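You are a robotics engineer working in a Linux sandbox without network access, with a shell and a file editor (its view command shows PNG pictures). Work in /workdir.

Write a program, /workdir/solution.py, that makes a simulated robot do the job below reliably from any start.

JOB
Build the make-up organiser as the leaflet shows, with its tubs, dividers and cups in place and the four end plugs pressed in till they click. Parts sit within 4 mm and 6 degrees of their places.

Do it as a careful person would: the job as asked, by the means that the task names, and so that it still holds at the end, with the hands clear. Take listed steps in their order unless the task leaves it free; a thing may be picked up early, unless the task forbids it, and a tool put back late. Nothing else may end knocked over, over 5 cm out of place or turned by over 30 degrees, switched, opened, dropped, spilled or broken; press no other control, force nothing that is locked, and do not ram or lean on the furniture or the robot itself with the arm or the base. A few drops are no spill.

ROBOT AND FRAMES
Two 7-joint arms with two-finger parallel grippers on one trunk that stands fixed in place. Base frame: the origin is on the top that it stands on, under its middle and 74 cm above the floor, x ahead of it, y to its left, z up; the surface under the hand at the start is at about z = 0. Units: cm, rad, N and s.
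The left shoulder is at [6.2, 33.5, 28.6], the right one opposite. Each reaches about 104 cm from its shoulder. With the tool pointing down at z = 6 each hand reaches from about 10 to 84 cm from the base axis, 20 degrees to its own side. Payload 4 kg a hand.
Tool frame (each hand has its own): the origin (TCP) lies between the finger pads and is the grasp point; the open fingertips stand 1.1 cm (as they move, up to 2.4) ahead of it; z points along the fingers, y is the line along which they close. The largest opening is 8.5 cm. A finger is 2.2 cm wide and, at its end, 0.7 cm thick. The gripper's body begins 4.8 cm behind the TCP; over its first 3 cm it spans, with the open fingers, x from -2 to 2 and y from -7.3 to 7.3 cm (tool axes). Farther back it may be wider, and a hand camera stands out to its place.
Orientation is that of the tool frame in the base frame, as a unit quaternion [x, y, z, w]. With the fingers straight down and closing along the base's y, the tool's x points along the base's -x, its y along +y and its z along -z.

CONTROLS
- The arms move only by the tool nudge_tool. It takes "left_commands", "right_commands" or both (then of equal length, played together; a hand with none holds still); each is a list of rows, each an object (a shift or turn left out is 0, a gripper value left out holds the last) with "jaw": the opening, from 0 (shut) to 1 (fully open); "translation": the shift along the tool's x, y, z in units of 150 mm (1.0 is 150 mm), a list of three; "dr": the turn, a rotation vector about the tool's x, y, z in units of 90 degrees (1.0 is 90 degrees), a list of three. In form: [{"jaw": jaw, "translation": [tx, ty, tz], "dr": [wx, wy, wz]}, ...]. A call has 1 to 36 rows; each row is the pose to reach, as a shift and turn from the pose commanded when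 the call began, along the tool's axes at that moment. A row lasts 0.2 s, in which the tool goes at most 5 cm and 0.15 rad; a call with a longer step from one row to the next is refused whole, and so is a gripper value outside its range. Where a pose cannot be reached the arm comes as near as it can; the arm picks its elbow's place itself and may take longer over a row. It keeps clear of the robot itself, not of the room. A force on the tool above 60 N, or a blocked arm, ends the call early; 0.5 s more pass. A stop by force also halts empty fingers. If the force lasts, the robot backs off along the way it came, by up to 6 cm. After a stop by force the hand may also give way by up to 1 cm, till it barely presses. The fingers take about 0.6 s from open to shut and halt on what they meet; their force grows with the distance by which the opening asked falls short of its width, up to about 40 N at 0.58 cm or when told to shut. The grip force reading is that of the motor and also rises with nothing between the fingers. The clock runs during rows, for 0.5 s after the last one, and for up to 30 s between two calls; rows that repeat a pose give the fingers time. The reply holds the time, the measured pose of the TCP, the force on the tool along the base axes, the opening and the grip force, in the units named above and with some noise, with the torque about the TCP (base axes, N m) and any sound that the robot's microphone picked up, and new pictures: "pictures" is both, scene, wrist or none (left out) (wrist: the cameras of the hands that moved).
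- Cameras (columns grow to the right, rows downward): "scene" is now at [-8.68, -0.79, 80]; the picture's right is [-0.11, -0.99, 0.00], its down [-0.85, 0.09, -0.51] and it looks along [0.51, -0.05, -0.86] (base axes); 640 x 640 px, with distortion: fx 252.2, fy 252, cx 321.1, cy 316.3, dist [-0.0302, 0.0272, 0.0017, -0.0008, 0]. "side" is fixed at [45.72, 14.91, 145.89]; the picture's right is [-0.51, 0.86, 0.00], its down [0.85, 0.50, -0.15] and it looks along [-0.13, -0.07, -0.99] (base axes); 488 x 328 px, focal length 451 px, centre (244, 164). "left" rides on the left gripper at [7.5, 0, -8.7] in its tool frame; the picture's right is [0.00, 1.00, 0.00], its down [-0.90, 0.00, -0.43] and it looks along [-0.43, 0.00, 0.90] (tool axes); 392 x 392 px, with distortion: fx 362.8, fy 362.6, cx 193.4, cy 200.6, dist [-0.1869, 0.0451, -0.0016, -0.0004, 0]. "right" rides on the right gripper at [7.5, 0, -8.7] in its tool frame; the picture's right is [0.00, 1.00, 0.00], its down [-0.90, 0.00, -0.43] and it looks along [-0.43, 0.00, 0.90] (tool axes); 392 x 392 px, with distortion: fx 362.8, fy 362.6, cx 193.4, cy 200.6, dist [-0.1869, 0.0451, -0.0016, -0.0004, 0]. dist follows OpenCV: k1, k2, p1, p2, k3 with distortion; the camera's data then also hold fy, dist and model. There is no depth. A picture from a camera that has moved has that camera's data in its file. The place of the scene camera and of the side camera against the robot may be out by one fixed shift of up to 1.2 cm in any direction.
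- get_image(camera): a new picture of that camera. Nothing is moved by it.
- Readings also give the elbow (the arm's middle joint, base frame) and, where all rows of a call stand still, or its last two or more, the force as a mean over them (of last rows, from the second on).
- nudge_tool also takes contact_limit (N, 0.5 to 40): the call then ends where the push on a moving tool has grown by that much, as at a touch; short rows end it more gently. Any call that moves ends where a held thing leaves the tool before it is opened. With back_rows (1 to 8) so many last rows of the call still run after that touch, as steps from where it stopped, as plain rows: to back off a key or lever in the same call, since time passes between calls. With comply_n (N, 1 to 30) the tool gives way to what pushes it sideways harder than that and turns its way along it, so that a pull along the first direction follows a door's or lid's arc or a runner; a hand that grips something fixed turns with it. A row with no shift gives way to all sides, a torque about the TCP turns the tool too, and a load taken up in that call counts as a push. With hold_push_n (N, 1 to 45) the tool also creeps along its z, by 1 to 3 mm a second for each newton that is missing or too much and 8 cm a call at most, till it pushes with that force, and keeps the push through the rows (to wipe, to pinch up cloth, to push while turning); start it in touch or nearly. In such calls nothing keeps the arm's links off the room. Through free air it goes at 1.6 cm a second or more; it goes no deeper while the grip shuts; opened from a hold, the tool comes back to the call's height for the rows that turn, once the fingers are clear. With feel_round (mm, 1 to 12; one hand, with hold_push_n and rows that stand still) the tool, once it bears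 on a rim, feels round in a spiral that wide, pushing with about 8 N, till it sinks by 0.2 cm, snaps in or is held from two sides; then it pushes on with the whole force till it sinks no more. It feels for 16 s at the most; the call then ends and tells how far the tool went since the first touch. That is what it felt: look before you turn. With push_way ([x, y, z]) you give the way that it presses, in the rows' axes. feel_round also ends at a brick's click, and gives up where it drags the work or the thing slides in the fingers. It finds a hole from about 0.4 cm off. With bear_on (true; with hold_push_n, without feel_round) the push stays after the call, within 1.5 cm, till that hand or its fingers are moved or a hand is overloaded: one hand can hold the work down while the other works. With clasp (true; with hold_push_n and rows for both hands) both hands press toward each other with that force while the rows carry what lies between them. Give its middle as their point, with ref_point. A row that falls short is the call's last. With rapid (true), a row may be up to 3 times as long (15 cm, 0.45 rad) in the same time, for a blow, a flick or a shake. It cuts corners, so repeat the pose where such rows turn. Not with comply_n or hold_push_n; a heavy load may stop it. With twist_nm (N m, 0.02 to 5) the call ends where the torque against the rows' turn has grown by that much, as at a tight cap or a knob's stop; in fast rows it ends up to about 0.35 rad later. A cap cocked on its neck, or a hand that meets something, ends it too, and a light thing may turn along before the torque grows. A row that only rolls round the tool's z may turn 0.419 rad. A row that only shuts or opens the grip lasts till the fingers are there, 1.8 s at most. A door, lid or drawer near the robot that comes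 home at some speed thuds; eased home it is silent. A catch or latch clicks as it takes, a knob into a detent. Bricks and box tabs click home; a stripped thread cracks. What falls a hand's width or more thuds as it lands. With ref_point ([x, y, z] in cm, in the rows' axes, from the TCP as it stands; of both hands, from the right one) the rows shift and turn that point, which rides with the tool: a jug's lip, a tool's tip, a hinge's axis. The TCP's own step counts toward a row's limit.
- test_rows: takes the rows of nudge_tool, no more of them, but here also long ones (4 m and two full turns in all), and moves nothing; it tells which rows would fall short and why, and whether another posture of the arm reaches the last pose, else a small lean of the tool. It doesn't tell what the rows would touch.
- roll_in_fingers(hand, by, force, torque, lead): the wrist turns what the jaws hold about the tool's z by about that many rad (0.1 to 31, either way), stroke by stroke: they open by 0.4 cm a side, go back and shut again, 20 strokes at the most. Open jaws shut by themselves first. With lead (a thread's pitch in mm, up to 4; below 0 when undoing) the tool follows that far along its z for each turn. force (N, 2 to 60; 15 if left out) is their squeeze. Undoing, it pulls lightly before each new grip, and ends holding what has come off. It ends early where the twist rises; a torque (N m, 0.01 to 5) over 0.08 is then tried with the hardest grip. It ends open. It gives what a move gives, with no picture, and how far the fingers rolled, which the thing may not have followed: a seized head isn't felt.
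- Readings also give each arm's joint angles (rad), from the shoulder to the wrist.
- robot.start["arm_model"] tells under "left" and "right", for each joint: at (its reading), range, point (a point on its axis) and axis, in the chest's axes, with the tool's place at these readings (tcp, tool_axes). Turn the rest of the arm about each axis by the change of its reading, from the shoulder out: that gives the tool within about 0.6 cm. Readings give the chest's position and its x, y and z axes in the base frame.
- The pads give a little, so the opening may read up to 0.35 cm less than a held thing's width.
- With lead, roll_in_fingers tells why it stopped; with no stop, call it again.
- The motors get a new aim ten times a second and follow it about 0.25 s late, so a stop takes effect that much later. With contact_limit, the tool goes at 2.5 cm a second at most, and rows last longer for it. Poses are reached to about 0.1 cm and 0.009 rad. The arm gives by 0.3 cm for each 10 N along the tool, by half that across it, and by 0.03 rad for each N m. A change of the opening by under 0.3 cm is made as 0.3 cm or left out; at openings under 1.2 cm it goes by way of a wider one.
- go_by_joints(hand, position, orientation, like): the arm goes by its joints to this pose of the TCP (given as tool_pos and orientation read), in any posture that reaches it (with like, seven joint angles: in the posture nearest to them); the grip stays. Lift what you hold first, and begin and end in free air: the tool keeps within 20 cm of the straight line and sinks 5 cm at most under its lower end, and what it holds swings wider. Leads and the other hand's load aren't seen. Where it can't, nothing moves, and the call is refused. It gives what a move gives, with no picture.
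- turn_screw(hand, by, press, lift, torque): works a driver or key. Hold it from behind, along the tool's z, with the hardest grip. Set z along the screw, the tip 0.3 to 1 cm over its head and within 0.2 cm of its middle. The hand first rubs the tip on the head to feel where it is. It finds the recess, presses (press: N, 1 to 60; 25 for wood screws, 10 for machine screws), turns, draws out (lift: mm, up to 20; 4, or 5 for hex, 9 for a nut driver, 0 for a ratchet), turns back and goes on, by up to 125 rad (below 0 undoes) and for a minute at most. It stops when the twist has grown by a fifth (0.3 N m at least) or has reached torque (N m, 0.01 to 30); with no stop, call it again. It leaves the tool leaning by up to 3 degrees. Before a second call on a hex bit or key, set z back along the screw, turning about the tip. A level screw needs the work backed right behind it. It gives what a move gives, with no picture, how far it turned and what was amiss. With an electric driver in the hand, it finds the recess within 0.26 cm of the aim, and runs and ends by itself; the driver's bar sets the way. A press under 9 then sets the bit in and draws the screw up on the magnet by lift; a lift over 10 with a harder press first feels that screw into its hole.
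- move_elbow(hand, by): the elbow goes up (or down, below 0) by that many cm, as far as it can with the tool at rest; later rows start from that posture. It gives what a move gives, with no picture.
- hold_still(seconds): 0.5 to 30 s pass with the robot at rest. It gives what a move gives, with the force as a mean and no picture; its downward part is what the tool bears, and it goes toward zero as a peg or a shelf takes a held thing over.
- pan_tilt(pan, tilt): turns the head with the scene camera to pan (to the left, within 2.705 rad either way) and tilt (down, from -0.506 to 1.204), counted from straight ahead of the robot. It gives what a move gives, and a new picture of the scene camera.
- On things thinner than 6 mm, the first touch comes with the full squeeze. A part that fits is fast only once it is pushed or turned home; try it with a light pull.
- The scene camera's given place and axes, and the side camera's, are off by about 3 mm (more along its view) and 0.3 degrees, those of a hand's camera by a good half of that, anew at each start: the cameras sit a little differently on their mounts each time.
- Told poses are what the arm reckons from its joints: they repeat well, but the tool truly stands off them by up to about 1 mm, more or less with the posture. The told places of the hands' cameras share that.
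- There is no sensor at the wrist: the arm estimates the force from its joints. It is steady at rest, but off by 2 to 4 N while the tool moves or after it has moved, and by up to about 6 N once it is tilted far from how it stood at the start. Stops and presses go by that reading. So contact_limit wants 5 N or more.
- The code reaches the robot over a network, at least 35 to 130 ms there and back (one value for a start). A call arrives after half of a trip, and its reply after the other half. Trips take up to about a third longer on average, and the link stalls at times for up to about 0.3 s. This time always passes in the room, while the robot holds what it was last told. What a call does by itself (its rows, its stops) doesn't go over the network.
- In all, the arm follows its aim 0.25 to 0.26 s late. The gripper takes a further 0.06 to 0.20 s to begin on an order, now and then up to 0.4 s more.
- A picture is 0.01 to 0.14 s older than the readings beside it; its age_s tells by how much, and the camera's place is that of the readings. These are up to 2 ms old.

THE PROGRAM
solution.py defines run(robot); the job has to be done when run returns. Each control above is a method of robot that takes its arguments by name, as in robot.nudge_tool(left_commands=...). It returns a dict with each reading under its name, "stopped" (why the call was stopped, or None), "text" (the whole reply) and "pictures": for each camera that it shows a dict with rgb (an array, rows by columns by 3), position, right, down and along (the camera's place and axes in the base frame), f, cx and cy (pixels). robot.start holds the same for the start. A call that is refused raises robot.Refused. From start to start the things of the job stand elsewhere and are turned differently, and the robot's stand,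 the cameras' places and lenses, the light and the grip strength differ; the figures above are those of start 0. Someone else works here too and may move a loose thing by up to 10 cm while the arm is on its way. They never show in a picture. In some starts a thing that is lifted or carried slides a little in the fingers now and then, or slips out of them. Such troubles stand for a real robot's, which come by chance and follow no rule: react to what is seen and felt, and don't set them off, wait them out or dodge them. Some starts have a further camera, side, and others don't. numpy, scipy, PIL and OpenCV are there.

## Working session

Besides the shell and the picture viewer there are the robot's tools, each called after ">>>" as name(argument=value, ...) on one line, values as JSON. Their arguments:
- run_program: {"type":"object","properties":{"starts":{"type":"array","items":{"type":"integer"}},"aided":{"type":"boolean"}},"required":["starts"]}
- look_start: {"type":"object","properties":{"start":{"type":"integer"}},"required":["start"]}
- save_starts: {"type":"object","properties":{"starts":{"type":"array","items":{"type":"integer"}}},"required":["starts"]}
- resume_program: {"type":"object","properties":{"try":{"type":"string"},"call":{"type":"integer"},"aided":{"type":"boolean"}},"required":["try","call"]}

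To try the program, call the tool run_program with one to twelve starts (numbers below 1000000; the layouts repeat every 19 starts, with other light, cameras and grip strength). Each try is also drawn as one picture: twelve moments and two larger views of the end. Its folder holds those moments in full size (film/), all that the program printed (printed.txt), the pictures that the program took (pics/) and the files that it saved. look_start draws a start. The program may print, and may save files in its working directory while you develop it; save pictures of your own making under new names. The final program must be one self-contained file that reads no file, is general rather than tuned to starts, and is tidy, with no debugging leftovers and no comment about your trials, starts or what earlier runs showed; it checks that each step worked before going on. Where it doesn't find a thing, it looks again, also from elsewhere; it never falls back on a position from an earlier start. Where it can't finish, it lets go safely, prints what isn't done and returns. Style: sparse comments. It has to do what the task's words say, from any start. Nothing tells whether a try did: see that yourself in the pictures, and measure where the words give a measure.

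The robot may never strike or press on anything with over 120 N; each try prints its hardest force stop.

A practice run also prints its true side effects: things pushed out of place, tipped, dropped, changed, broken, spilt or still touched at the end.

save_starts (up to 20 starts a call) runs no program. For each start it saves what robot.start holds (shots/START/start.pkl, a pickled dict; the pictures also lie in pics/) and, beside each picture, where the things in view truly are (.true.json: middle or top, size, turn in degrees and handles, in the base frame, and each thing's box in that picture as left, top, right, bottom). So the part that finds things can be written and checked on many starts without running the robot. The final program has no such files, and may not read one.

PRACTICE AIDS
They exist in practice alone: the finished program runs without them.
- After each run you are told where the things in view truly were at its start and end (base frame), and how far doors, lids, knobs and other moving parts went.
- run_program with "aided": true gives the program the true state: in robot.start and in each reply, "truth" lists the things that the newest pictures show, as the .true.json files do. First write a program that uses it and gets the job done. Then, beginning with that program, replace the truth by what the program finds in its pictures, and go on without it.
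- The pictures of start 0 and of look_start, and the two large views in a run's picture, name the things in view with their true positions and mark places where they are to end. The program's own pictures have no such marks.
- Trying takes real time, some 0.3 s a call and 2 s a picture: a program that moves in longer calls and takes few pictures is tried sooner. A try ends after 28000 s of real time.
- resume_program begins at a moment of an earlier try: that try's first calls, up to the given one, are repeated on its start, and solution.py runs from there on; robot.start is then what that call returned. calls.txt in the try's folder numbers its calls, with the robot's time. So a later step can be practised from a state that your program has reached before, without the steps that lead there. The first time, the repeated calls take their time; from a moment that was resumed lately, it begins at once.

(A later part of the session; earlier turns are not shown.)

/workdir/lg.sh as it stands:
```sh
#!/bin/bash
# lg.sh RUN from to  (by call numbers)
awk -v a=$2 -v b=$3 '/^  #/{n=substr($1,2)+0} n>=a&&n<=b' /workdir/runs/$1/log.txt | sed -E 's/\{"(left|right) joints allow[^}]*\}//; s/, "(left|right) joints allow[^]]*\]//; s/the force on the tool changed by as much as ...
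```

>>> run_program(starts=[1,7,11,12,13,14,15,16,17,18], aided=true)

```text
start 1: the program ran to its end; ended at 1574 s after 451 calls; force stops 0; side effects: none; picture: runs/015_start1/film.png
truly, at the start (base frame, cm): rack base middle [40.4, 9.2, 1.3], turned -84.0 degrees; grooved shelf middle [40.7, 46.5, 2.2], turned -90.0 degrees; ringed shelf middle [40.7, -25.5, 2.2], turned -90.0 degrees; rack post middle [23.2, 42.3, 4.8], turned -90.0 degrees; rack post middle [23.2, 47.1, 4.8], turned -90.0 degrees; rack post middle [28.8, 42.3, 4.8], turned -90.0 degrees; rack post middle [28.8, 47.1, 4.8], turned -90.0 degrees; little tub middle [26.0, 53.7, 2.5], turned -90.0 degrees; brush cup middle [45.2, 29.4, 3.5], turned 176.0 degrees; shelf divider middle [26.0, 36.5, 2.6], turned -90.0 degrees; rack post middle [23.2, -21.3, 4.8], turned -90.0 degrees; rack post middle [23.2, -26.1, 4.8], turned -90.0 degrees; rack post middle [28.8, -21.3, 4.8], turned -90.0 degrees; rack post middle [28.8, -26.1, 4.8], turned -90.0 degrees; little tub middle [26.0, -32.7, 2.5], turned -90.0 degrees; brush cup middle [43.5, -9.3, 3.5], turned -90.0 degrees
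truly, at the end (base frame, cm): rack base middle [40.1, 9.2, 1.3], turned -85.0 degrees; grooved shelf middle [40.1, 9.2, 9.6], turned -85.0 degrees; ringed shelf middle [40.2, 9.2, 18.5], turned 95.0 degrees; rack post middle [46.3, -0.1, 13.9], turned -63.0 degrees; rack post middle [35.7, -1.0, 13.9], turned -110.0 degrees; rack post middle [34.0, 18.5, 5.1], turned -156.0 degrees; rack post middle [44.5, 19.4, 5.1], turned 170.0 degrees; little tub middle [40.4, 5.1, 2.8], turned 95.0 degrees; brush cup middle [40.5, 5.0, 21.6], turned -16.0 degrees; shelf divider middle [40.4, 5.8, 11.8], turned 95.0 degrees; rack post middle [46.3, -0.1, 5.1], turned -17.0 degrees; rack post middle [44.6, 19.4, 13.9], turned 82.0 degrees; rack post middle [35.7, -1.0, 5.1], turned -166.0 degrees; rack post middle [34.0, 18.4, 13.9], turned -158.0 degrees; little tub middle [39.7, 13.3, 2.8], turned 95.0 degrees; brush cup middle [39.7, 13.4, 21.6], turned 126.0 degrees
#114 Trouble: the grooved shelf isn't where it was.
#133 Trouble: the grooved shelf isn't where it was.
#152 Trouble: the grooved shelf isn't where it was.
#287 Trouble: the right arm was held up: out of reach.
#309 Trouble: the left arm was held up: out of reach.
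#340 Trouble: the left arm was held up: out of reach.
#376 Trouble: the left arm was held up: out of reach.
#405 Trouble: the right arm was held up: out of reach.
#451 The organiser is built.
#451 calls 451 real 1948 s

start 7: the program ran to its end; ended at 1328 s after 392 calls; force stops 0; side effects: none; picture: runs/015_start7/film.png
truly, at the start (base frame, cm): rack base middle [33.2, 9.4, 1.3], turned -98.0 degrees; grooved shelf middle [45.7, 46.5, 2.2], turned -90.0 degrees; ringed shelf middle [47.9, -31.1, 2.0], turned 127.0 degrees; rack post middle [28.2, 42.3, 4.8], turned -90.0 degrees; rack post middle [28.2, 47.1, 4.8], turned -90.0 degrees; rack post middle [33.8, 42.3, 4.8], turned -90.0 degrees; rack post middle [33.8, 47.1, 4.8], turned -90.0 degrees; little tub middle [31.0, 53.7, 2.5], turned -90.0 degrees; brush cup middle [48.5, 30.3, 3.5], turned -90.0 degrees; shelf divider middle [31.0, 36.5, 2.6], turned -90.0 degrees; rack post middle [26.3, -21.3, 4.8], turned -97.0 degrees; rack post middle [25.7, -26.1, 4.8], turned -97.0 degrees; rack post middle [31.8, -22.0, 4.8], turned -97.0 degrees; rack post middle [31.2, -26.8, 4.8], turned -97.0 degrees; little tub middle [27.6, -33.0, 2.5], turned -97.0 degrees; brush cup middle [44.3, -10.7, 3.5], turned -36.0 degrees
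truly, at the end (base frame, cm): rack base middle [33.1, 9.3, 1.3], turned -98.0 degrees; grooved shelf middle [33.2, 9.3, 9.6], turned -98.0 degrees; ringed shelf middle [33.2, 9.3, 18.5], turned 82.0 degrees; rack post middle [37.1, -1.1, 5.1], turned 62.0 degrees; rack post middle [39.7, 18.3, 13.9], turned -65.0 degrees; rack post middle [39.7, 18.3, 5.1], turned 115.0 degrees; rack post middle [26.6, 0.3, 5.1], turned 156.0 degrees; little tub middle [33.7, 13.3, 2.8], turned -98.0 degrees; brush cup middle [48.5, 30.3, 3.5], turned -90.0 degrees; shelf divider middle [33.6, 12.6, 11.8], turned -98.0 degrees; rack post middle [26.6, 0.3, 13.9], turned 166.0 degrees; rack post middle [37.1, -1.1, 13.9], turned -151.0 degrees; rack post middle [29.2, 19.7, 5.1], turned 176.0 degrees; rack post middle [29.2, 19.7, 13.9], turned -132.0 degrees; little tub middle [32.5, 5.3, 2.8], turned -98.0 degrees; brush cup middle [44.3, -10.7, 3.5], turned -36.0 degrees
#102 Trouble: the grooved shelf isn't where it was.
#122 Trouble: the grooved shelf isn't where it was.
#140 Trouble: the grooved shelf isn't where it was.
#269 Trouble: the left arm was held up: out of reach.
#301 Trouble: the left arm was held up: out of reach.
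#331 Trouble: the right arm was held up: out of reach.
#347 Trouble: no plug can be brought to its place.
#361 Trouble: no plug can be brought to its place.
#376 Trouble: no plug can be brought to its place.
#391 Trouble: no plug can be brought to its place.
#392 Not done: 2 x cup, 1 x plug
#392 calls 392 real 1740 s

start 11: the program ran to its end; ended at 1080 s after 336 calls; force stops 0; side effects: none; picture: runs/015_start11/film.png
truly, at the start (base frame, cm): rack base middle [28.5, -1.4, 1.3], turned 145.0 degrees; grooved shelf middle [43.3, 37.3, 2.0], turned -85.0 degrees; ringed shelf middle [46.4, -38.1, 2.0], turned 170.0 degrees; rack post middle [19.1, 31.0, 4.8], turned -85.0 degrees; rack post middle [18.6, 35.8, 4.8], turned -85.0 degrees; rack post middle [24.6, 31.5, 4.8], turned -85.0 degrees; rack post middle [24.2, 36.3, 4.8], turned -85.0 degrees; little tub middle [20.8, 42.6, 2.5], turned -85.0 degrees; brush cup middle [39.2, 20.8, 3.5], turned -115.0 degrees; shelf divider middle [22.4, 25.5, 2.6], turned -85.0 degrees; rack post middle [22.0, -33.3, 4.8], turned -90.0 degrees; rack post middle [22.0, -38.1, 4.8], turned -90.0 degrees; rack post middle [27.6, -33.3, 4.8], turned -90.0 degrees; rack post middle [27.6, -38.1, 4.8], turned -90.0 degrees; little tub middle [24.8, -44.7, 2.5], turned -90.0 degrees; brush cup middle [42.3, -21.3, 3.5], turned -90.0 degrees
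truly, at the end (base frame, cm): rack base middle [28.5, -1.6, 1.3], turned 145.0 degrees; grooved shelf middle [28.5, -1.6, 9.6], turned -35.0 degrees; ringed shelf middle [28.6, -1.6, 18.5], turned 145.0 degrees; rack post middle [33.5, -11.6, 13.9], turned -12.0 degrees; rack post middle [39.6, -2.9, 13.9], turned -44.0 degrees; rack post middle [17.5, -0.3, 5.1], turned -79.0 degrees; rack post middle [39.6, -2.9, 5.1], turned 123.0 degrees; little tub middle [31.8, -4.0, 2.8], turned 145.0 degrees; brush cup middle [32.0, -4.0, 21.6], turned -146.0 degrees; shelf divider middle [25.8, 0.4, 11.8], turned -35.0 degrees; rack post middle [23.6, 8.4, 13.9], turned -114.0 degrees; rack post middle [17.5, -0.3, 13.9], turned -66.0 degrees; rack post middle [23.6, 8.4, 5.1], turned -179.0 degrees; rack post middle [33.5, -11.6, 5.1], turned -125.0 degrees; little tub middle [25.2, 0.7, 2.8], turned -35.0 degrees; brush cup middle [25.1, 0.9, 21.6], turned -19.0 degrees
#203 Trouble: the left arm was held up: out of reach.
#233 Trouble: the right arm was held up: out of reach.
#265 Trouble: the left arm was held up: out of reach.
#296 Trouble: the right arm was held up: out of reach.
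#336 The organiser is built.
#336 calls 336 real 1555 s

start 12: the program ran to its end; ended at 1473 s after 435 calls; force stops 0; side effects: none; picture: runs/015_start12/film.png
truly, at the start (base frame, cm): rack base middle [30.2, 4.8, 1.3], turned -177.0 degrees; grooved shelf middle [44.7, 47.0, 2.0], turned 167.0 degrees; ringed shelf middle [42.4, -34.5, 2.0], turned 59.0 degrees; rack post middle [21.7, 35.0, 4.8], turned -89.0 degrees; rack post middle [21.6, 39.8, 4.8], turned -89.0 degrees; rack post middle [27.3, 35.1, 4.8], turned -89.0 degrees; rack post middle [27.2, 39.9, 4.8], turned -89.0 degrees; little tub middle [24.3, 46.5, 2.5], turned -89.0 degrees; brush cup middle [39.2, 25.8, 3.5], turned 90.0 degrees; shelf divider middle [24.6, 29.3, 2.6], turned -89.0 degrees; rack post middle [20.4, -25.0, 4.8], turned -93.0 degrees; rack post middle [20.1, -29.8, 4.8], turned -93.0 degrees; rack post middle [26.0, -25.3, 4.8], turned -93.0 degrees; rack post middle [25.7, -30.1, 4.8], turned -93.0 degrees; little tub middle [22.5, -36.5, 2.5], turned -93.0 degrees; brush cup middle [39.1, -15.1, 3.5], turned 16.0 degrees
truly, at the end (base frame, cm): rack base middle [30.1, 4.9, 1.3], turned -177.0 degrees; grooved shelf middle [30.2, 4.9, 9.6], turned 3.0 degrees; ringed shelf middle [30.2, 4.9, 18.5], turned -177.0 degrees; rack post middle [20.2, 9.7, 13.9], turned -105.0 degrees; rack post middle [40.3, 0.1, 13.9], turned -117.0 degrees; rack post middle [20.6, -0.9, 5.1], turned -77.0 degrees; rack post middle [20.7, -0.9, 13.9], turned -60.0 degrees; little tub middle [34.2, 5.1, 2.8], turned -177.0 degrees; brush cup middle [26.1, 4.6, 21.6], turned 19.0 degrees; shelf divider middle [33.6, 5.0, 11.8], turned -177.0 degrees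; rack post middle [20.1, 9.7, 5.1], turned -167.0 degrees; rack post middle [39.7, 10.7, 13.9], turned -171.0 degrees; rack post middle [39.7, 10.6, 5.1], turned 178.0 degrees; rack post middle [40.2, 0.1, 5.1], turned -161.0 degrees; little tub middle [26.1, 4.8, 2.8], turned -177.0 degrees; brush cup middle [34.5, 5.2, 21.6], turned 140.0 degrees
#106 Trouble: the grooved shelf isn't where it was.
#167 Trouble: the part slipped out of the fingers.
#239 Trouble: the ringed shelf isn't where it was.
#258 Trouble: the ringed shelf isn't where it was.
#302 Trouble: the right arm was held up: out of reach.
#333 Trouble: the left arm was held up: out of reach.
#363 Trouble: the right arm was held up: out of reach.
#394 Trouble: the left arm was held up: out of reach.
#435 The organiser is built.
#435 calls 435 real 1864 s

start 13: the program ran to its end; ended at 2033 s after 572 calls; force stops 0; side effects: none; picture: runs/015_start13/film.png
truly, at the start (base frame, cm): rack base middle [44.3, 7.8, 1.3], turned -83.0 degrees; grooved shelf middle [52.1, 40.4, 2.0], turned -93.0 degrees; ringed shelf middle [45.9, -38.4, 2.0], turned -2.0 degrees; rack post middle [28.2, 37.3, 4.8], turned -90.0 degrees; rack post middle [28.2, 42.1, 4.8], turned -90.0 degrees; rack post middle [33.8, 37.3, 4.8], turned -90.0 degrees; rack post middle [33.8, 42.1, 4.8], turned -90.0 degrees; little tub middle [31.0, 48.7, 2.5], turned -90.0 degrees; brush cup middle [48.5, 25.3, 3.5], turned -90.0 degrees; shelf divider middle [31.0, 31.5, 2.6], turned -90.0 degrees; rack post middle [25.9, -24.3, 4.8], turned -98.0 degrees; rack post middle [25.3, -29.0, 4.8], turned -98.0 degrees; rack post middle [31.5, -25.0, 4.8], turned -98.0 degrees; rack post middle [30.8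, -29.8, 4.8], turned -98.0 degrees; little tub middle [27.2, -35.9, 2.5], turned -98.0 degrees; brush cup middle [44.6, -15.1, 3.5], turned 73.0 degrees
truly, at the end (base frame, cm): rack base middle [44.2, 7.8, 1.3], turned -83.0 degrees; grooved shelf middle [44.2, 7.8, 9.6], turned -83.0 degrees; ringed shelf middle [44.3, 7.8, 18.5], turned -83.0 degrees; rack post middle [50.7, -1.3, 5.1], turned 159.0 degrees; rack post middle [37.8, 16.8, 13.9], turned -157.0 degrees; rack post middle [48.3, 18.1, 5.1], turned 104.0 degrees; rack post middle [40.2, -2.6, 5.1], turned -108.0 degrees; little tub middle [43.8, 11.8, 2.8], turned -83.0 degrees; brush cup middle [43.8, 12.0, 21.6], turned -83.0 degrees; shelf divider middle [43.9, 11.1, 11.8], turned -83.0 degrees; rack post middle [40.2, -2.6, 13.9], turned 168.0 degrees; rack post middle [50.8, -1.3, 13.9], turned -3.0 degrees; rack post middle [37.7, 16.8, 5.1], turned 136.0 degrees; rack post middle [48.3, 18.2, 13.9], turned -180.0 degrees; little tub middle [44.7, 3.7, 2.8], turned 97.0 degrees; brush cup middle [44.8, 3.7, 21.6], turned -24.0 degrees
#165 Trouble: the right arm was held up: out of reach.
#206 Trouble: the ringed shelf isn't where it was.
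#243 Trouble: the right arm was held up: out of reach.
#262 Trouble: the left arm was held up: out of reach.
#286 Trouble: the right arm was held up: out of reach.
#321 Trouble: the part slipped out of the fingers.
#391 Trouble: the left arm was held up: out of reach.
#440 Trouble: the plug doesn't go into its place.
#462 Trouble: the plug isn't where it was.
#500 Trouble: the left arm was held up: out of reach.
#533 Trouble: the right arm was held up: out of reach.
#572 The organiser is built.
#572 calls 572 real 2583 s

start 14: the program ran to its end; ended at 1772 s after 502 calls; force stops 0; side effects: none; picture: runs/015_start14/film.png
truly, at the start (base frame, cm): rack base middle [43.5, 5.5, 1.3], turned -90.0 degrees; grooved shelf middle [50.8, 41.5, 2.0], turned -179.0 degrees; ringed shelf middle [53.4, -29.4, 2.0], turned -9.0 degrees; rack post middle [28.2, 37.3, 4.8], turned -90.0 degrees; rack post middle [28.2, 42.1, 4.8], turned -90.0 degrees; rack post middle [33.8, 37.3, 4.8], turned -90.0 degrees; rack post middle [33.8, 42.1, 4.8], turned -90.0 degrees; little tub middle [31.0, 48.7, 2.5], turned -90.0 degrees; brush cup middle [43.6, 26.4, 3.5], turned -17.0 degrees; shelf divider middle [31.0, 31.5, 2.6], turned -90.0 degrees; rack post middle [26.8, -24.4, 4.8], turned -95.0 degrees; rack post middle [26.4, -29.1, 4.8], turned -95.0 degrees; rack post middle [32.4, -24.8, 4.8], turned -95.0 degrees; rack post middle [32.0, -29.6, 4.8], turned -95.0 degrees; little tub middle [28.6, -35.9, 2.5], turned -95.0 degrees; brush cup middle [47.7, -16.6, 3.5], turned 169.0 degrees
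truly, at the end (base frame, cm): rack base middle [46.3, 15.6, 1.3], turned -107.0 degrees; grooved shelf middle [46.3, 15.6, 9.6], turned 73.0 degrees; ringed shelf middle [46.3, 15.7, 18.5], turned -107.0 degrees; rack post middle [54.2, 23.5, 5.1], turned 77.0 degrees; rack post middle [54.2, 23.5, 13.9], turned -4.0 degrees; rack post middle [48.5, 4.7, 5.1], turned 53.0 degrees; rack post middle [44.1, 26.6, 13.9], turned -71.0 degrees; little tub middle [47.5, 19.5, 2.8], turned -107.0 degrees; brush cup middle [46.8, 33.7, 3.5], turned -8.0 degrees; shelf divider middle [45.4, 12.5, 11.8], turned -107.0 degrees; rack post middle [38.4, 7.8, 5.1], turned 170.0 degrees; rack post middle [48.6, 4.8, 13.9], turned -176.0 degrees; rack post middle [44.1, 26.5, 5.1], turned 65.0 degrees; rack post middle [38.4, 7.8, 13.9], turned -164.0 degrees; little tub middle [45.0, 11.8, 2.8], turned 73.0 degrees; brush cup middle [47.7, -3.1, 3.5], turned 157.0 degrees
#40 Trouble: the part slipped out of the fingers.
#124 Trouble: the grooved shelf isn't where it was.
#167 Trouble: the divider doesn't sit in its place.
#252 Trouble: the part slipped out of the fingers.
#311 Trouble: the left arm was held up: out of reach.
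#341 Trouble: the left arm was held up: out of reach.
#379 Trouble: the plug doesn't sit in its place.
#441 Trouble: the right arm was held up: out of reach.
#455 Trouble: no plug can be brought to its place.
#470 Trouble: no plug can be brought to its place.
#485 Trouble: no plug can be brought to its place.
#500 Trouble: no plug can be brought to its place.
#502 Not done: 2 x cup, 1 x plug
#502 calls 502 real 2250 s

start 15: the program ran to its end; ended at 1348 s after 405 calls; force stops 0; side effects: none; picture: runs/015_start15/film.png
truly, at the start (base frame, cm): rack base middle [32.7, 6.5, 1.3], turned -90.0 degrees; grooved shelf middle [40.7, 46.5, 2.2], turned -90.0 degrees; ringed shelf middle [43.3, -30.1, 2.0], turned -73.0 degrees; rack post middle [23.2, 42.3, 4.8], turned -90.0 degrees; rack post middle [23.2, 47.1, 4.8], turned -90.0 degrees; rack post middle [28.8, 42.3, 4.8], turned -90.0 degrees; rack post middle [28.8, 47.1, 4.8], turned -90.0 degrees; little tub middle [26.0, 53.7, 2.5], turned -90.0 degrees; brush cup middle [44.4, 23.6, 3.0], turned -67.0 degrees; shelf divider middle [26.0, 36.5, 2.6], turned -90.0 degrees; rack post middle [21.8, -22.6, 4.8], turned -93.0 degrees; rack post middle [21.6, -27.4, 4.8], turned -93.0 degrees; rack post middle [27.4, -22.8, 4.8], turned -93.0 degrees; rack post middle [27.2, -27.6, 4.8], turned -93.0 degrees; little tub middle [24.0, -34.1, 2.5], turned -93.0 degrees; brush cup middle [42.6, -11.5, 3.5], turned -93.0 degrees
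truly, at the end (base frame, cm): rack base middle [32.6, 6.4, 1.3], turned -90.0 degrees; grooved shelf middle [32.7, 6.4, 9.6], turned -90.0 degrees; ringed shelf middle [32.7, 6.4, 18.5], turned -90.0 degrees; rack post middle [38.0, -3.4, 5.1], turned 93.0 degrees; rack post middle [38.0, 16.2, 13.9], turned -128.0 degrees; rack post middle [37.9, 16.2, 5.1], turned -116.0 degrees; rack post middle [27.4, -3.5, 5.1], turned -161.0 degrees; little tub middle [32.7, 10.4, 2.8], turned -90.0 degrees; brush cup middle [44.4, 23.6, 3.0], turned -67.0 degrees; shelf divider middle [32.8, 9.8, 11.8], turned -90.0 degrees; rack post middle [27.4, -3.4, 13.9], turned 175.0 degrees; rack post middle [38.0, -3.4, 13.9], turned 3.0 degrees; rack post middle [27.3, 16.1, 5.1], turned -111.0 degrees; rack post middle [27.4, 16.1, 13.9], turned -165.0 degrees; little tub middle [32.6, 2.3, 2.8], turned -90.0 degrees; brush cup middle [42.6, -11.5, 3.5], turned -93.0 degrees
#102 Trouble: the grooved shelf isn't where it was.
#122 Trouble: the grooved shelf isn't where it was.
#140 Trouble: the grooved shelf isn't where it was.
#268 Trouble: the left arm was held up: out of reach.
#285 Trouble: the plug isn't where it was.
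#310 Trouble: the right arm was held up: out of reach.
#344 Trouble: the left arm was held up: out of reach.
#359 Trouble: no plug can be brought to its place.
#374 Trouble: no plug can be brought to its place.
#388 Trouble: no plug can be brought to its place.
#403 Trouble: no plug can be brought to its place.
#405 Not done: 2 x cup, 1 x plug
#405 calls 405 real 1700 s

start 16: the program ran to its end; ended at 1116 s after 356 calls; force stops 0; side effects: none; picture: runs/015_start16/film.png
truly, at the start (base frame, cm): rack base middle [38.0, -4.3, 1.3], turned 45.0 degrees; grooved shelf middle [47.2, 32.5, 2.0], turned -160.0 degrees; ringed shelf middle [52.9, -43.2, 2.0], turned 173.0 degrees; rack post middle [24.8, 27.1, 4.8], turned -91.0 degrees; rack post middle [24.9, 31.9, 4.8], turned -91.0 degrees; rack post middle [30.4, 27.0, 4.8], turned -91.0 degrees; rack post middle [30.5, 31.8, 4.8], turned -91.0 degrees; little tub middle [27.8, 38.4, 2.5], turned -91.0 degrees; brush cup middle [46.5, 14.5, 3.5], turned -136.0 degrees; shelf divider middle [27.6, 21.2, 2.6], turned -91.0 degrees; rack post middle [28.2, -36.3, 4.8], turned -90.0 degrees; rack post middle [28.2, -41.1, 4.8], turned -90.0 degrees; rack post middle [33.8, -36.3, 4.8], turned -90.0 degrees; rack post middle [33.8, -41.1, 4.8], turned -90.0 degrees; little tub middle [31.0, -47.7, 2.5], turned -90.0 degrees; brush cup middle [44.2, -26.2, 3.5], turned 130.0 degrees
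truly, at the end (base frame, cm): rack base middle [37.8, -4.0, 1.3], turned 45.0 degrees; grooved shelf middle [37.8, -4.0, 9.6], turned -135.0 degrees; ringed shelf middle [37.9, -4.0, 18.5], turned -135.0 degrees; rack post middle [27.2, -7.2, 13.9], turned -46.0 degrees; rack post middle [34.6, -14.7, 13.9], turned -54.0 degrees; rack post middle [41.1, 6.6, 5.1], turned -58.0 degrees; rack post middle [41.1, 6.6, 13.9], turned -59.0 degrees; little tub middle [34.8, -6.9, 2.8], turned -135.0 degrees; brush cup middle [34.9, -6.9, 21.6], turned -167.0 degrees; shelf divider middle [35.5, -6.5, 11.8], turned -135.0 degrees; rack post middle [34.6, -14.7, 5.1], turned -175.0 degrees; rack post middle [48.6, -0.9, 13.9], turned -178.0 degrees; rack post middle [48.5, -0.9, 5.1], turned -109.0 degrees; rack post middle [27.1, -7.1, 5.1], turned -115.0 degrees; little tub middle [40.6, -1.1, 2.8], turned 44.0 degrees; brush cup middle [40.9, -1.1, 21.6], turned 16.0 degrees
#180 Trouble: the ringed shelf isn't where it was.
#223 Trouble: the right arm was held up: out of reach.
#253 Trouble: the right arm was held up: out of reach.
#284 Trouble: the left arm was held up: out of reach.
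#316 Trouble: the left arm was held up: out of reach.
#356 The organiser is built.
#356 calls 356 real 1585 s

start 17: the program ran to its end; ended at 1018 s after 297 calls; force stops 0; side effects: none; picture: runs/015_start17/film.png
truly, at the start (base frame, cm): rack base middle [35.3, 8.2, 1.3], turned 12.0 degrees; grooved shelf middle [42.8, 54.6, 2.0], turned 179.0 degrees; ringed shelf middle [48.2, -23.9, 2.0], turned 17.0 degrees; rack post middle [22.2, 40.0, 4.8], turned -87.0 degrees; rack post middle [21.9, 44.8, 4.8], turned -87.0 degrees; rack post middle [27.8, 40.3, 4.8], turned -87.0 degrees; rack post middle [27.5, 45.1, 4.8], turned -87.0 degrees; little tub middle [24.4, 51.5, 2.5], turned -87.0 degrees; brush cup middle [43.1, 29.1, 3.5], turned -87.0 degrees; shelf divider middle [25.3, 34.3, 2.6], turned -87.0 degrees; rack post middle [21.4, -21.5, 4.8], turned -89.0 degrees; rack post middle [21.5, -26.3, 4.8], turned -89.0 degrees; rack post middle [27.0, -21.4, 4.8], turned -89.0 degrees; rack post middle [27.1, -26.2, 4.8], turned -89.0 degrees; little tub middle [24.5, -32.8, 2.5], turned -89.0 degrees; brush cup middle [41.5, -9.1, 3.5], turned -89.0 degrees
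truly, at the end (base frame, cm): rack base middle [35.2, 8.4, 1.3], turned 12.0 degrees; grooved shelf middle [35.3, 8.4, 9.6], turned 12.0 degrees; ringed shelf middle [48.2, -23.9, 2.0], turned 17.0 degrees; rack post middle [24.6, 11.6, 14.0], turned -77.0 degrees; rack post middle [45.9, 5.2, 14.0], turned 66.0 degrees; rack post middle [26.7, 1.2, 5.1], turned -111.0 degrees; rack post middle [43.8, 15.6, 14.0], turned -76.0 degrees; little tub middle [39.2, 9.2, 2.8], turned -168.0 degrees; brush cup middle [43.1, 29.1, 3.5], turned -87.0 degrees; shelf divider middle [32.0, 7.7, 11.8], turned -168.0 degrees; rack post middle [45.9, 5.3, 5.1], turned -32.0 degrees; rack post middle [26.8, 1.3, 14.0], turned 179.0 degrees; rack post middle [43.8, 15.6, 5.1], turned 149.0 degrees; rack post middle [24.6, 11.6, 5.1], turned -149.0 degrees; little tub middle [31.2, 7.7, 2.8], turned -168.0 degrees; brush cup middle [41.5, -9.1, 3.5], turned -89.0 degrees
#40 Trouble: the part slipped out of the fingers.
#201 Trouble: the ringed shelf isn't where it was.
#219 Trouble: the ringed shelf isn't where it was.
#239 Trouble: the ringed shelf isn't where it was.
#257 Trouble: the ringed shelf isn't where it was.
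#277 Trouble: the ringed shelf isn't where it was.
#295 Trouble: the ringed shelf isn't where it was.
#297 Not done: 1 x ringed shelf, 2 x cup, 4 x plug
#297 calls 297 real 1349 s

start 18: the program ran to its end; ended at 1062 s after 335 calls; force stops 0; side effects: none; picture: runs/015_start18/film.png
truly, at the start (base frame, cm): rack base middle [31.9, 6.4, 1.3], turned 153.0 degrees; grooved shelf middle [40.7, 41.5, 2.2], turned -90.0 degrees; ringed shelf middle [47.3, -33.3, 2.0], turned 61.0 degrees; rack post middle [23.2, 37.3, 4.8], turned -90.0 degrees; rack post middle [23.2, 42.1, 4.8], turned -90.0 degrees; rack post middle [28.8, 37.3, 4.8], turned -90.0 degrees; rack post middle [28.8, 42.1, 4.8], turned -90.0 degrees; little tub middle [26.0, 48.7, 2.5], turned -90.0 degrees; brush cup middle [43.5, 25.3, 3.5], turned -90.0 degrees; shelf divider middle [26.0, 31.5, 2.6], turned -90.0 degrees; rack post middle [20.5, -26.8, 4.8], turned -91.0 degrees; rack post middle [20.4, -31.6, 4.8], turned -91.0 degrees; rack post middle [26.1, -26.9, 4.8], turned -91.0 degrees; rack post middle [26.0, -31.7, 4.8], turned -91.0 degrees; little tub middle [25.3, -38.7, 2.5], turned -89.0 degrees; brush cup middle [41.1, -15.2, 3.5], turned -91.0 degrees
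truly, at the end (base frame, cm): rack base middle [31.8, 6.2, 1.3], turned 153.0 degrees; grooved shelf middle [31.9, 6.2, 9.6], turned 153.0 degrees; ringed shelf middle [31.9, 6.2, 18.5], turned 153.0 degrees; rack post middle [25.6, 15.4, 13.9], turned -165.0 degrees; rack post middle [20.8, 5.9, 13.9], turned -161.0 degrees; rack post middle [25.5, 15.4, 5.1], turned -139.0 degrees; rack post middle [38.2, -3.0, 5.1], turned -119.0 degrees; little tub middle [35.4, 4.3, 2.8], turned 153.0 degrees; brush cup middle [35.7, 4.2, 21.6], turned 26.0 degrees; shelf divider middle [34.9, 4.6, 11.8], turned -27.0 degrees; rack post middle [38.2, -3.0, 13.9], turned 152.0 degrees; rack post middle [43.0, 6.4, 13.9], turned 178.0 degrees; rack post middle [20.7, 5.9, 5.1], turned -166.0 degrees; rack post middle [43.0, 6.4, 5.1], turned -160.0 degrees; little tub middle [28.2, 8.0, 2.8], turned -27.0 degrees; brush cup middle [28.2, 8.1, 21.6], turned -107.0 degrees
#231 Trouble: the right arm was held up: out of reach.
#262 Trouble: the right arm was held up: out of reach.
#295 Trouble: the left arm was held up: out of reach.
#335 The organiser is built.
#335 calls 335 real 1568 s
```

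```bash
cd /workdir; ./lg.sh 015_start18 216 233 230; echo; ./lg.sh 015_start17 196 202 200; ./lg.sh 015_start17 214 220 200
```

```text
 #216 706/1143s r n18 at [22.18 -14.73 13.41] F [1. 1. 1.] gap 8.48 q3 -.3 
 locate [-.19 -.08 . ] [22.57 -14.76 .45] .88
 #217 709/1145s r n9 at [23.1 -14.72 6.6 ] F [-. 2. 2.] gap 3.84 q3 -.3 
 locate [.01 -. .06] [22.59 -14.76 .51] .8
 #218 711/1147s r n7 {lim8} at [23.15 -14.69 4.41] F [-. . 1.] gap 3.84 q3 -.3 
 #219 713/1149s r n3 at [23.16 -14.69 4.41] F [-. . 1.] gap 2.48 q3 -.3 
 #220 714/1151s r n4 at [23.11 -14.72 6.67] F [-1. 1. -1.] gap 2.48 q3 -.3 
 #221 720/1161s r n27 at [26.13 15.1 25.14] F [1. -1. -1.] gap 2.48 q3 -.2 
 fit62 check_grip v[221] d [-.05 -.01 .01] r [.3 -.9 -.1] s .62 at [25.55 15.42 21.25]
 grip [.62 .05 -.03 .02 .21] [-.07 .06 . ]
 fit63 measure_stack v[221] d [-.03 .01 . ] r [-. -. -.3] s .83 at [31.9 6.18 16.8 ]
 #222 724/1170s r n18 {lim10} at [26.19 15.17 23.53] F [. 1. 2.] gap 2.48 q3 -.2 {"row 15: touch"}
 #223 725/1174s r n5 {'hold_push_n': 10} at [26.24 15.24 23.45] F [. 1. 10.] gap 2.48 q3 -.2 
 pushed [.07 .13 .55]
 #224 727/1177s r n3 at [26.24 15.22 23.49] F [2. . -.] gap 3.84 q3 -.2 
 #225 728/1178s r n2 at [26.19 15.1 24.22] F [1. 2. -1.] gap 3.84 q3 -.2 
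 #226 730/1180s r n6 at [23.27 16.57 27.46] F [. 1. .] gap 8.48 q3 -.2 
 fit64 measure_stack v[226] d [.01 -.01 . ] r [-. . .] s .86 at [31.91 6.17 16.8 ]
 fit65 measure_seated v[226] d [.04 .01 .69] r [.1 .3 -. ] s .78 at [25.68 15.39 19.69]
 seated [-.03 -.03 .69] .78
 #227 732/1182s r n6 at [25.62 15.32 25.79] F [-. 2. 2.] gap .00 q3 -.1 
 #228 735/1186s r n14 {lim6} at [25.66 15.44 24.52] F [. 3. 2.] gap .00 q3 -.1 {"row 10: touch"}
 #229 736/1191s r n5 {'hold_push_n': 22} at [25.64 15.51 24.26] F [-. 1. 21.] gap .00 q3 -.1 
 #230 738/1196s r n5 {'hold_push_n': 34} at [25.71 15.76 23.85] F [-. . 34.] gap .00 q3 -.1 {'heard': 'snap'}
 pressed [.07 .38 -.04] True
 #231 739/1200s r n4 at [25.55 15. 24.19] F [-1. 4. -1.] gap .00 q3 -.1 
!! Trouble: the right arm was held up: out of reach.
== recover after call 231
 #232 745/1206s r n23 at [45.29 -42.93 31.87] F [-. 3. 1.] gap .00 q3 .3 
 #233 751/1211s l n26 at [29.98 41.01 34.97] F [1. 4. .] gap 8.53 q3 -.3 

 #196 652/1037s r n3 at [27.07 .86 17.92] F [-3. . -.] gap 2.94 q3 -.0 
 #197 653/1040s r n4 at [27.03 .81 20.99] F [-2. -1. -1.] gap 2.94 q3 -.0 
 #198 655/1043s r n6 at [27.66 -.49 24.23] F [-3. . 2.] gap 8.48 q3 .0 
 fit55 measure_stack v[198] d [-. .01 . ] r [. -. -.1] s .64 at [35.26 8.51 7.9 ]
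 fit56 measure_seated v[198] d [-.02 .03 -.04] r [.1 -.1 -. ] s .72 at [26.75 1.35 9.66]
 seated [-.01 .03 -.04] .72
== ringed shelf after call 198
 #199 661/1050s r n23 at [38.35 9.1 28.17] F [-2. . -.] gap 8.48 q3 -.1 
 fit57 measure_stack v[199] d [-.06 -.04 . ] r [. . .] s .69 at [35.2 8.47 7.9 ]
 job right rin77[48.3 -23.8 1.9] tilt 2 in part 0
 #200 665/1055s r n16 at [51.63 -22.84 20.55] F [-2. -. -1.] gap 8.48 q3 -.1 
 locate [-.15 -.04 -.01] [48.08 -23.88 .23] .85
 #201 668/1058s r n11 at [50.07 -29.84 7.54] F [-2. . -.] gap 1.60 q3 -.1 
 locate [-. .01 .02] [48.07 -23.86 .25] .83
!! Trouble: the ringed shelf isn't where it was.
== recover after call 201
 #202 672/1061s r n15 at [45. -42.94 32.07] F [-2. -1. -2.] gap 1.60 q3 .0 
 #214 713/1094s r n10 at [42.09 -5.02 35. ] F [-1. -2. -1.] gap 8.51 q3 -.4 
 #215 715/1096s r n9 at [28.05 -4.93 35.05] F [-1. -2. -.] gap 8.51 q3 -.5 
 #216 718/1098s r n10 at [29.97 -23.02 34.98] F [-2. -1. -2.] gap 8.51 q3 -.4 
 fit58 measure_seated v[207, 206] d [-.19 -.02 -.85] r [-.1 .3 .1] s .04 at [35. 8.44 15.95]
 fit59 measure_stack v[207, 206, 215, 208] d [.05 -.06 -. ] r [. . -.1] s .65 at [35.25 8.4 7.9 ]
 found v203-216 on None: rin77[48.3 -23.8 2. ] DOUBT MISSING []
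== ringed shelf after call 216
 #217 727/1107s r n28 at [38.28 9.04 28.36] F [. -1. .] gap 8.51 q3 -.7 
 fit60 measure_stack v[217] d [-.05 .07 . ] r [. . .1] s .68 at [35.2 8.48 7.9 ]
 job right rin77[48.3 -23.8 2. ] tilt 1 in part 0
 #218 731/1111s r n16 at [51.65 -22.74 20.64] F [-3. -1. 1.] gap 8.51 q3 -.7 
 locate [-.14 -.01 -.03] [48.08 -23.83 .23] .85
 #219 734/1113s r n11 at [50.03 -29.9 7.56] F [-. -2. .] gap 1.60 q3 -.6 
 locate [-.01 -. .03] [48.07 -23.83 .26] .82
!! Trouble: the ringed shelf isn't where it was.
== recover after call 219
 #220 738/1116s r n15 at [45.11 -42.99 32. ] F [-2. . .] gap 1.60 q3 -.7 
```

```bash
cd /workdir && for s in 1 7 11 12 13 14 15 16 17 18; do echo "-- $s"; grep -A12 -E 'job (left|right) (gro|rin)' runs/015_start$s/log.txt | grep -E 'job|locate' | cut -c1-110 | tr -s ' ' | paste -sd' ' | cut -c1-900; done
```

```text
-- 1
 job left gro58[40.6 46.6 2.1] tilt -1 in part 0  locate [-0.14 -0.2 -0.12] [40.46 46.37 0.33] 0.69  locate [-0.02 -0. -0.03] [40.44 46.36 0.3 ] 0.63  job left gro59[40.6 46.6 2.2] tilt -1 in part 0  locate [-0.15 -0.18 -0.15] [40.44 46.38 0.36] 0.69  locate [-0.02 -0. -0.02] [40.43 46.38 0.34] 0.65  job left gro58[40.6 46.6 2.1] tilt 1 in part 0  locate [-0.05 -0.27 -0.08] [40.51 46.3 0.32] 0.7  locate [ 0.02 -0. -0.03] [40.53 46.3 0.29] 0.67  job left gro58[40.6 46.6 2.2] tilt -16 in part -15  locate [-0.13 -0.25 -0.11] [40.46 46.29 0.35] 0.68  locate [-0.02 0. -0.03] [40.44 46.3 0.32] 0.63  job right rin79[ 40.8 -25.6 2.2] tilt 15 in part 15  locate [-0.14 -0.01 -0.01] [ 40.63 -25.57 0.49] 0.77  locate [ 0.02 -0. 0.01] [ 40.65 -25.57 0.5 ] 0.75
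-- 7
 job left gro62[45.5 46.5 2.1] tilt 0 in part 0  locate [0.06 0.02 0.1 ] [45.59 46.48 0.51] 0.7  locate [ 0.03 -0. 0.03] [45.62 46.47 0.54] 0.69  job left gro63[45.5 46.5 2.1] tilt 0 in part 0  locate [0.24 0.07 0.1 ] [45.77 46.52 0.51] 0.72  locate [-0.01 -0. -0.02] [45.76 46.52 0.49] 0.68  job left gro63[45.5 46.5 2.1] tilt 0 in part 0  locate [0.08 0.02 0.09] [45.62 46.48 0.5 ] 0.71  locate [ 0.02 -0. 0.02] [45.63 46.48 0.52] 0.7  job left gro62[45.5 46.5 2.1] tilt 15 in part 15  locate [0.2 0.08 0.06] [45.72 46.54 0.47] 0.71  locate [-0.02 -0. 0.02] [45.71 46.54 0.49] 0.68  job right rin77[ 47.8 -31.2 1.9] tilt -2 in part 0  locate [ 0.08 0.14 -0.02] [ 47.86 -31.08 0.19] 0.86  locate [-0.01 -0.01 0.08] [ 47.86 -31.09 0.26] 0.83
-- 11
 job left gro67[43.2 37.4 2. ]/3 tilt 3 in part 0  locate [ 0.05 -0.11 -0.01] [43.21 37.26 0.29] 0.74  locate [0.03 0. 0.02] [43.24 37.26 0.32] 0.73  job right rin76[ 46.3 -38.1 2. ] tilt 2 in part 0  locate [ 0.03 0.08 -0.06] [ 46.29 -38.06 0.23] 0.85  locate [-0.01 0.01 0.05] [ 46.29 -38.05 0.28] 0.84
-- 12
 job left gro62[44.7 47.2 2. ] tilt 1 in part 0  locate [-0. -0.16 -0.06] [44.66 47.01 0.21] 0.75  locate [0. 0.02 0.05] [44.66 47.03 0.26] 0.73  job left gro63[44.7 47.2 2. ] tilt 1 in part 0  locate [-0.01 -0.12 -0.08] [44.65 47.02 0.18] 0.76  locate [0. 0.01 0.03] [44.66 47.03 0.22] 0.75  job right rin77[ 42.5 -34.4 2. ]/3 tilt 3 in part 0  locate [-0.02 -0.09 0.05] [ 42.41 -34.47 0.3 ] 0.78  locate [0. 0. 0.04] [ 42.42 -34.46 0.35] 0.77  job right rin77[ 42.5 -34.4 2. ]/3 tilt -3 in part 0  locate [-0.06 -0.1 0.01] [ 42.36 -34.49 0.27] 0.81  locate [-0.01 0.01 0.02] [ 42.35 -34.48 0.29] 0.79  job right rin77[ 42.5 -34.4 2. ]/3 tilt 15 in part 15  locate [-0.06 -0.12 -0.01] [ 42.36 -34.51 0.27] 0.76  locate [-0.02 -0.03 -0.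 ] [ 42.35 -34.55 0.26] 0.76
-- 13
 job left gro66[52. 40.6 1.9]/3 tilt -3 in part 0  locate [ 0.02 -0.11 0. ] [51.94 40.52 0.22] 0.69  locate [ 0.03 -0.04 -0.01] [51.96 40.48 0.21] 0.68  job right rin76[ 45.8 -38.4 2. ] tilt 2 in part 0  locate [ 0.06 -0.06 -0.03] [ 45.87 -38.38 0.23] 0.84  locate [-0.01 0.01 0.06] [ 45.86 -38.38 0.29] 0.82  job right rin77[ 45.8 -38.3 1.9] tilt 16 in part 15  locate [ 0.01 -0.08 0.04] [ 45.82 -38.39 0.25] 0.82  locate [ 0.01 -0. 0.03] [ 45.83 -38.39 0.29] 0.82
-- 14
 job left gro65[52.5 46. 1.9] tilt 1 in part 0  locate [0.01 0.04 0.02] [52.49 46.05 0.26] 0.76  locate [-0. -0.02 -0.02] [52.49 46.03 0.24] 0.74  job left gro66[52.5 46. 1.9] tilt 17 in part 15  locate [0.04 0.01 0.05] [52.53 46.03 0.3 ] 0.78  locate [-0.06 -0.03 -0.06] [52.47 46. 0.24] 0.75  job right rin73[ 50.3 -19.5 1.9] tilt -2 in part 0  locate [-0.06 -0.02 -0.02] [ 50.19 -19.53 0.17] 0.83  locate [0.01 0.01 0.03] [ 50.2 -19.52 0.2 ] 0.81
-- 15
 job left gro64[40.6 46.6 2.2] tilt 0 in part 0  locate [ 0.06 -0.06 -0.05] [40.7 46.53 0.47] 0.7  locate [-0.02 -0. 0.02] [40.68 46.52 0.5 ] 0.68  job left gro64[40.6 46.6 2.2] tilt 0 in part 0  locate [ 0.05 -0.05 -0.01] [40.69 46.52 0.47] 0.7  locate [ 0.03 -0.01 0.07] [40.72 46.51 0.54] 0.68  job left gro62[40.6 46.6 2.2] tilt 0 in part 0  locate [ 0.04 -0.04 -0.04] [40.67 46.55 0.46] 0.69  locate [0.02 0.01 0.08] [40.7 46.56 0.55] 0.67  job left gro63[40.6 46.6 2.2] tilt -15 in part -15  locate [ 0.04 -0.07 -0.04] [40.69 46.53 0.43] 0.71  locate [0.03 0. 0.04] [40.71 46.53 0.47] 0.68  job right rin77[ 43.4 -30.1 1.9] tilt 2 in part 0  locate [ 0.03 -0.11 0.08] [ 43.45 -30.12 0.27] 0.85  locate [-0.01 -0. 0.03] [ 43.44 -30.12 0.3 ] 0.82
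-- 16
 job left gro61[47. 32.5 1.9] tilt 2 in part 0  locate [ 0.11 -0.04 0.02] [47.09 32.47 0.18] 0.73  locate [ 0.02 -0.05 0.08] [47.11 32.42 0.26] 0.72  job right rin78[ 52.9 -43.2 1.9] tilt 2 in part 0  locate [-0.05 0.02 0.05] [ 52.79 -43.2 0.26] 0.84  locate [-0.02 0. -0.01] [ 52.76 -43.19 0.25] 0.82  job right rin78[ 52.9 -43.2 1.9] tilt 2 in part 0  locate [-0.04 0.02 0.01] [ 52.78 -43.19 0.22] 0.84  locate [-0.01 -0. 0.02] [ 52.77 -43.2 0.24] 0.84
-- 17
 job left gro61[42.8 54.5 1.9] tilt -1 in part 0  locate [0.06 0.03 0.01] [42.8 54.54 0.19] 0.75  locate [-0. -0.02 0.01] [42.79 54.52 0.2 ] 0.73  job right rin77[ 48.3 -23.8 1.9] tilt 2 in part 0  locate [-0.15 -0.04 -0.01] [ 48.08 -23.88 0.23] 0.85  locate [-0. 0.01 0.02] [ 48.07 -23.86 0.25] 0.83  job right rin77[ 48.3 -23.8 2. ] tilt 1 in part 0  locate [-0.14 -0.01 -0.03] [ 48.08 -23.83 0.23] 0.85  locate [-0.01 -0. 0.03] [ 48.07 -23.83 0.26] 0.82  job right rin77[ 48.3 -23.8 1.9] tilt 2 in part 0  locate [-0.17 -0.04 0.03] [ 48.06 -23.85 0.24] 0.85  locate [0.01 0.01 0.03] [ 48.07 -23.85 0.27] 0.83  job right rin77[ 48.3 -23.8 1.9] tilt 1 in part 0  locate [-0.18 -0.05 0.02] [ 48.05 -23.85 0.23] 0.85  locate [-0.02 0. 0.02] [ 48.03 -23.85 0.25] 0.83  job right rin77[ 48.3 -23.8 1.9] tilt 2 in part 0  locate [-0.13 -0.05 -0.05] [ 48.09 -23.86 0.2 ] 0.85  locate [-0. 0.01 0.03] [ 48.
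-- 18
 job left gro61[40.6 41.5 2.2] tilt 15 in part 15  locate [0.03 0. 0.04] [40.67 41.45 0.5 ] 0.74  locate [-0. 0. 0.] [40.67 41.45 0.51] 0.69  job right rin75[ 47.6 -33.3 1.9] tilt -1 in part 0  locate [-0.1 -0.02 0.09] [ 47.43 -33.34 0.3 ] 0.79  locate [-0.02 0. 0.05] [ 47.41 -33.34 0.35] 0.78
```

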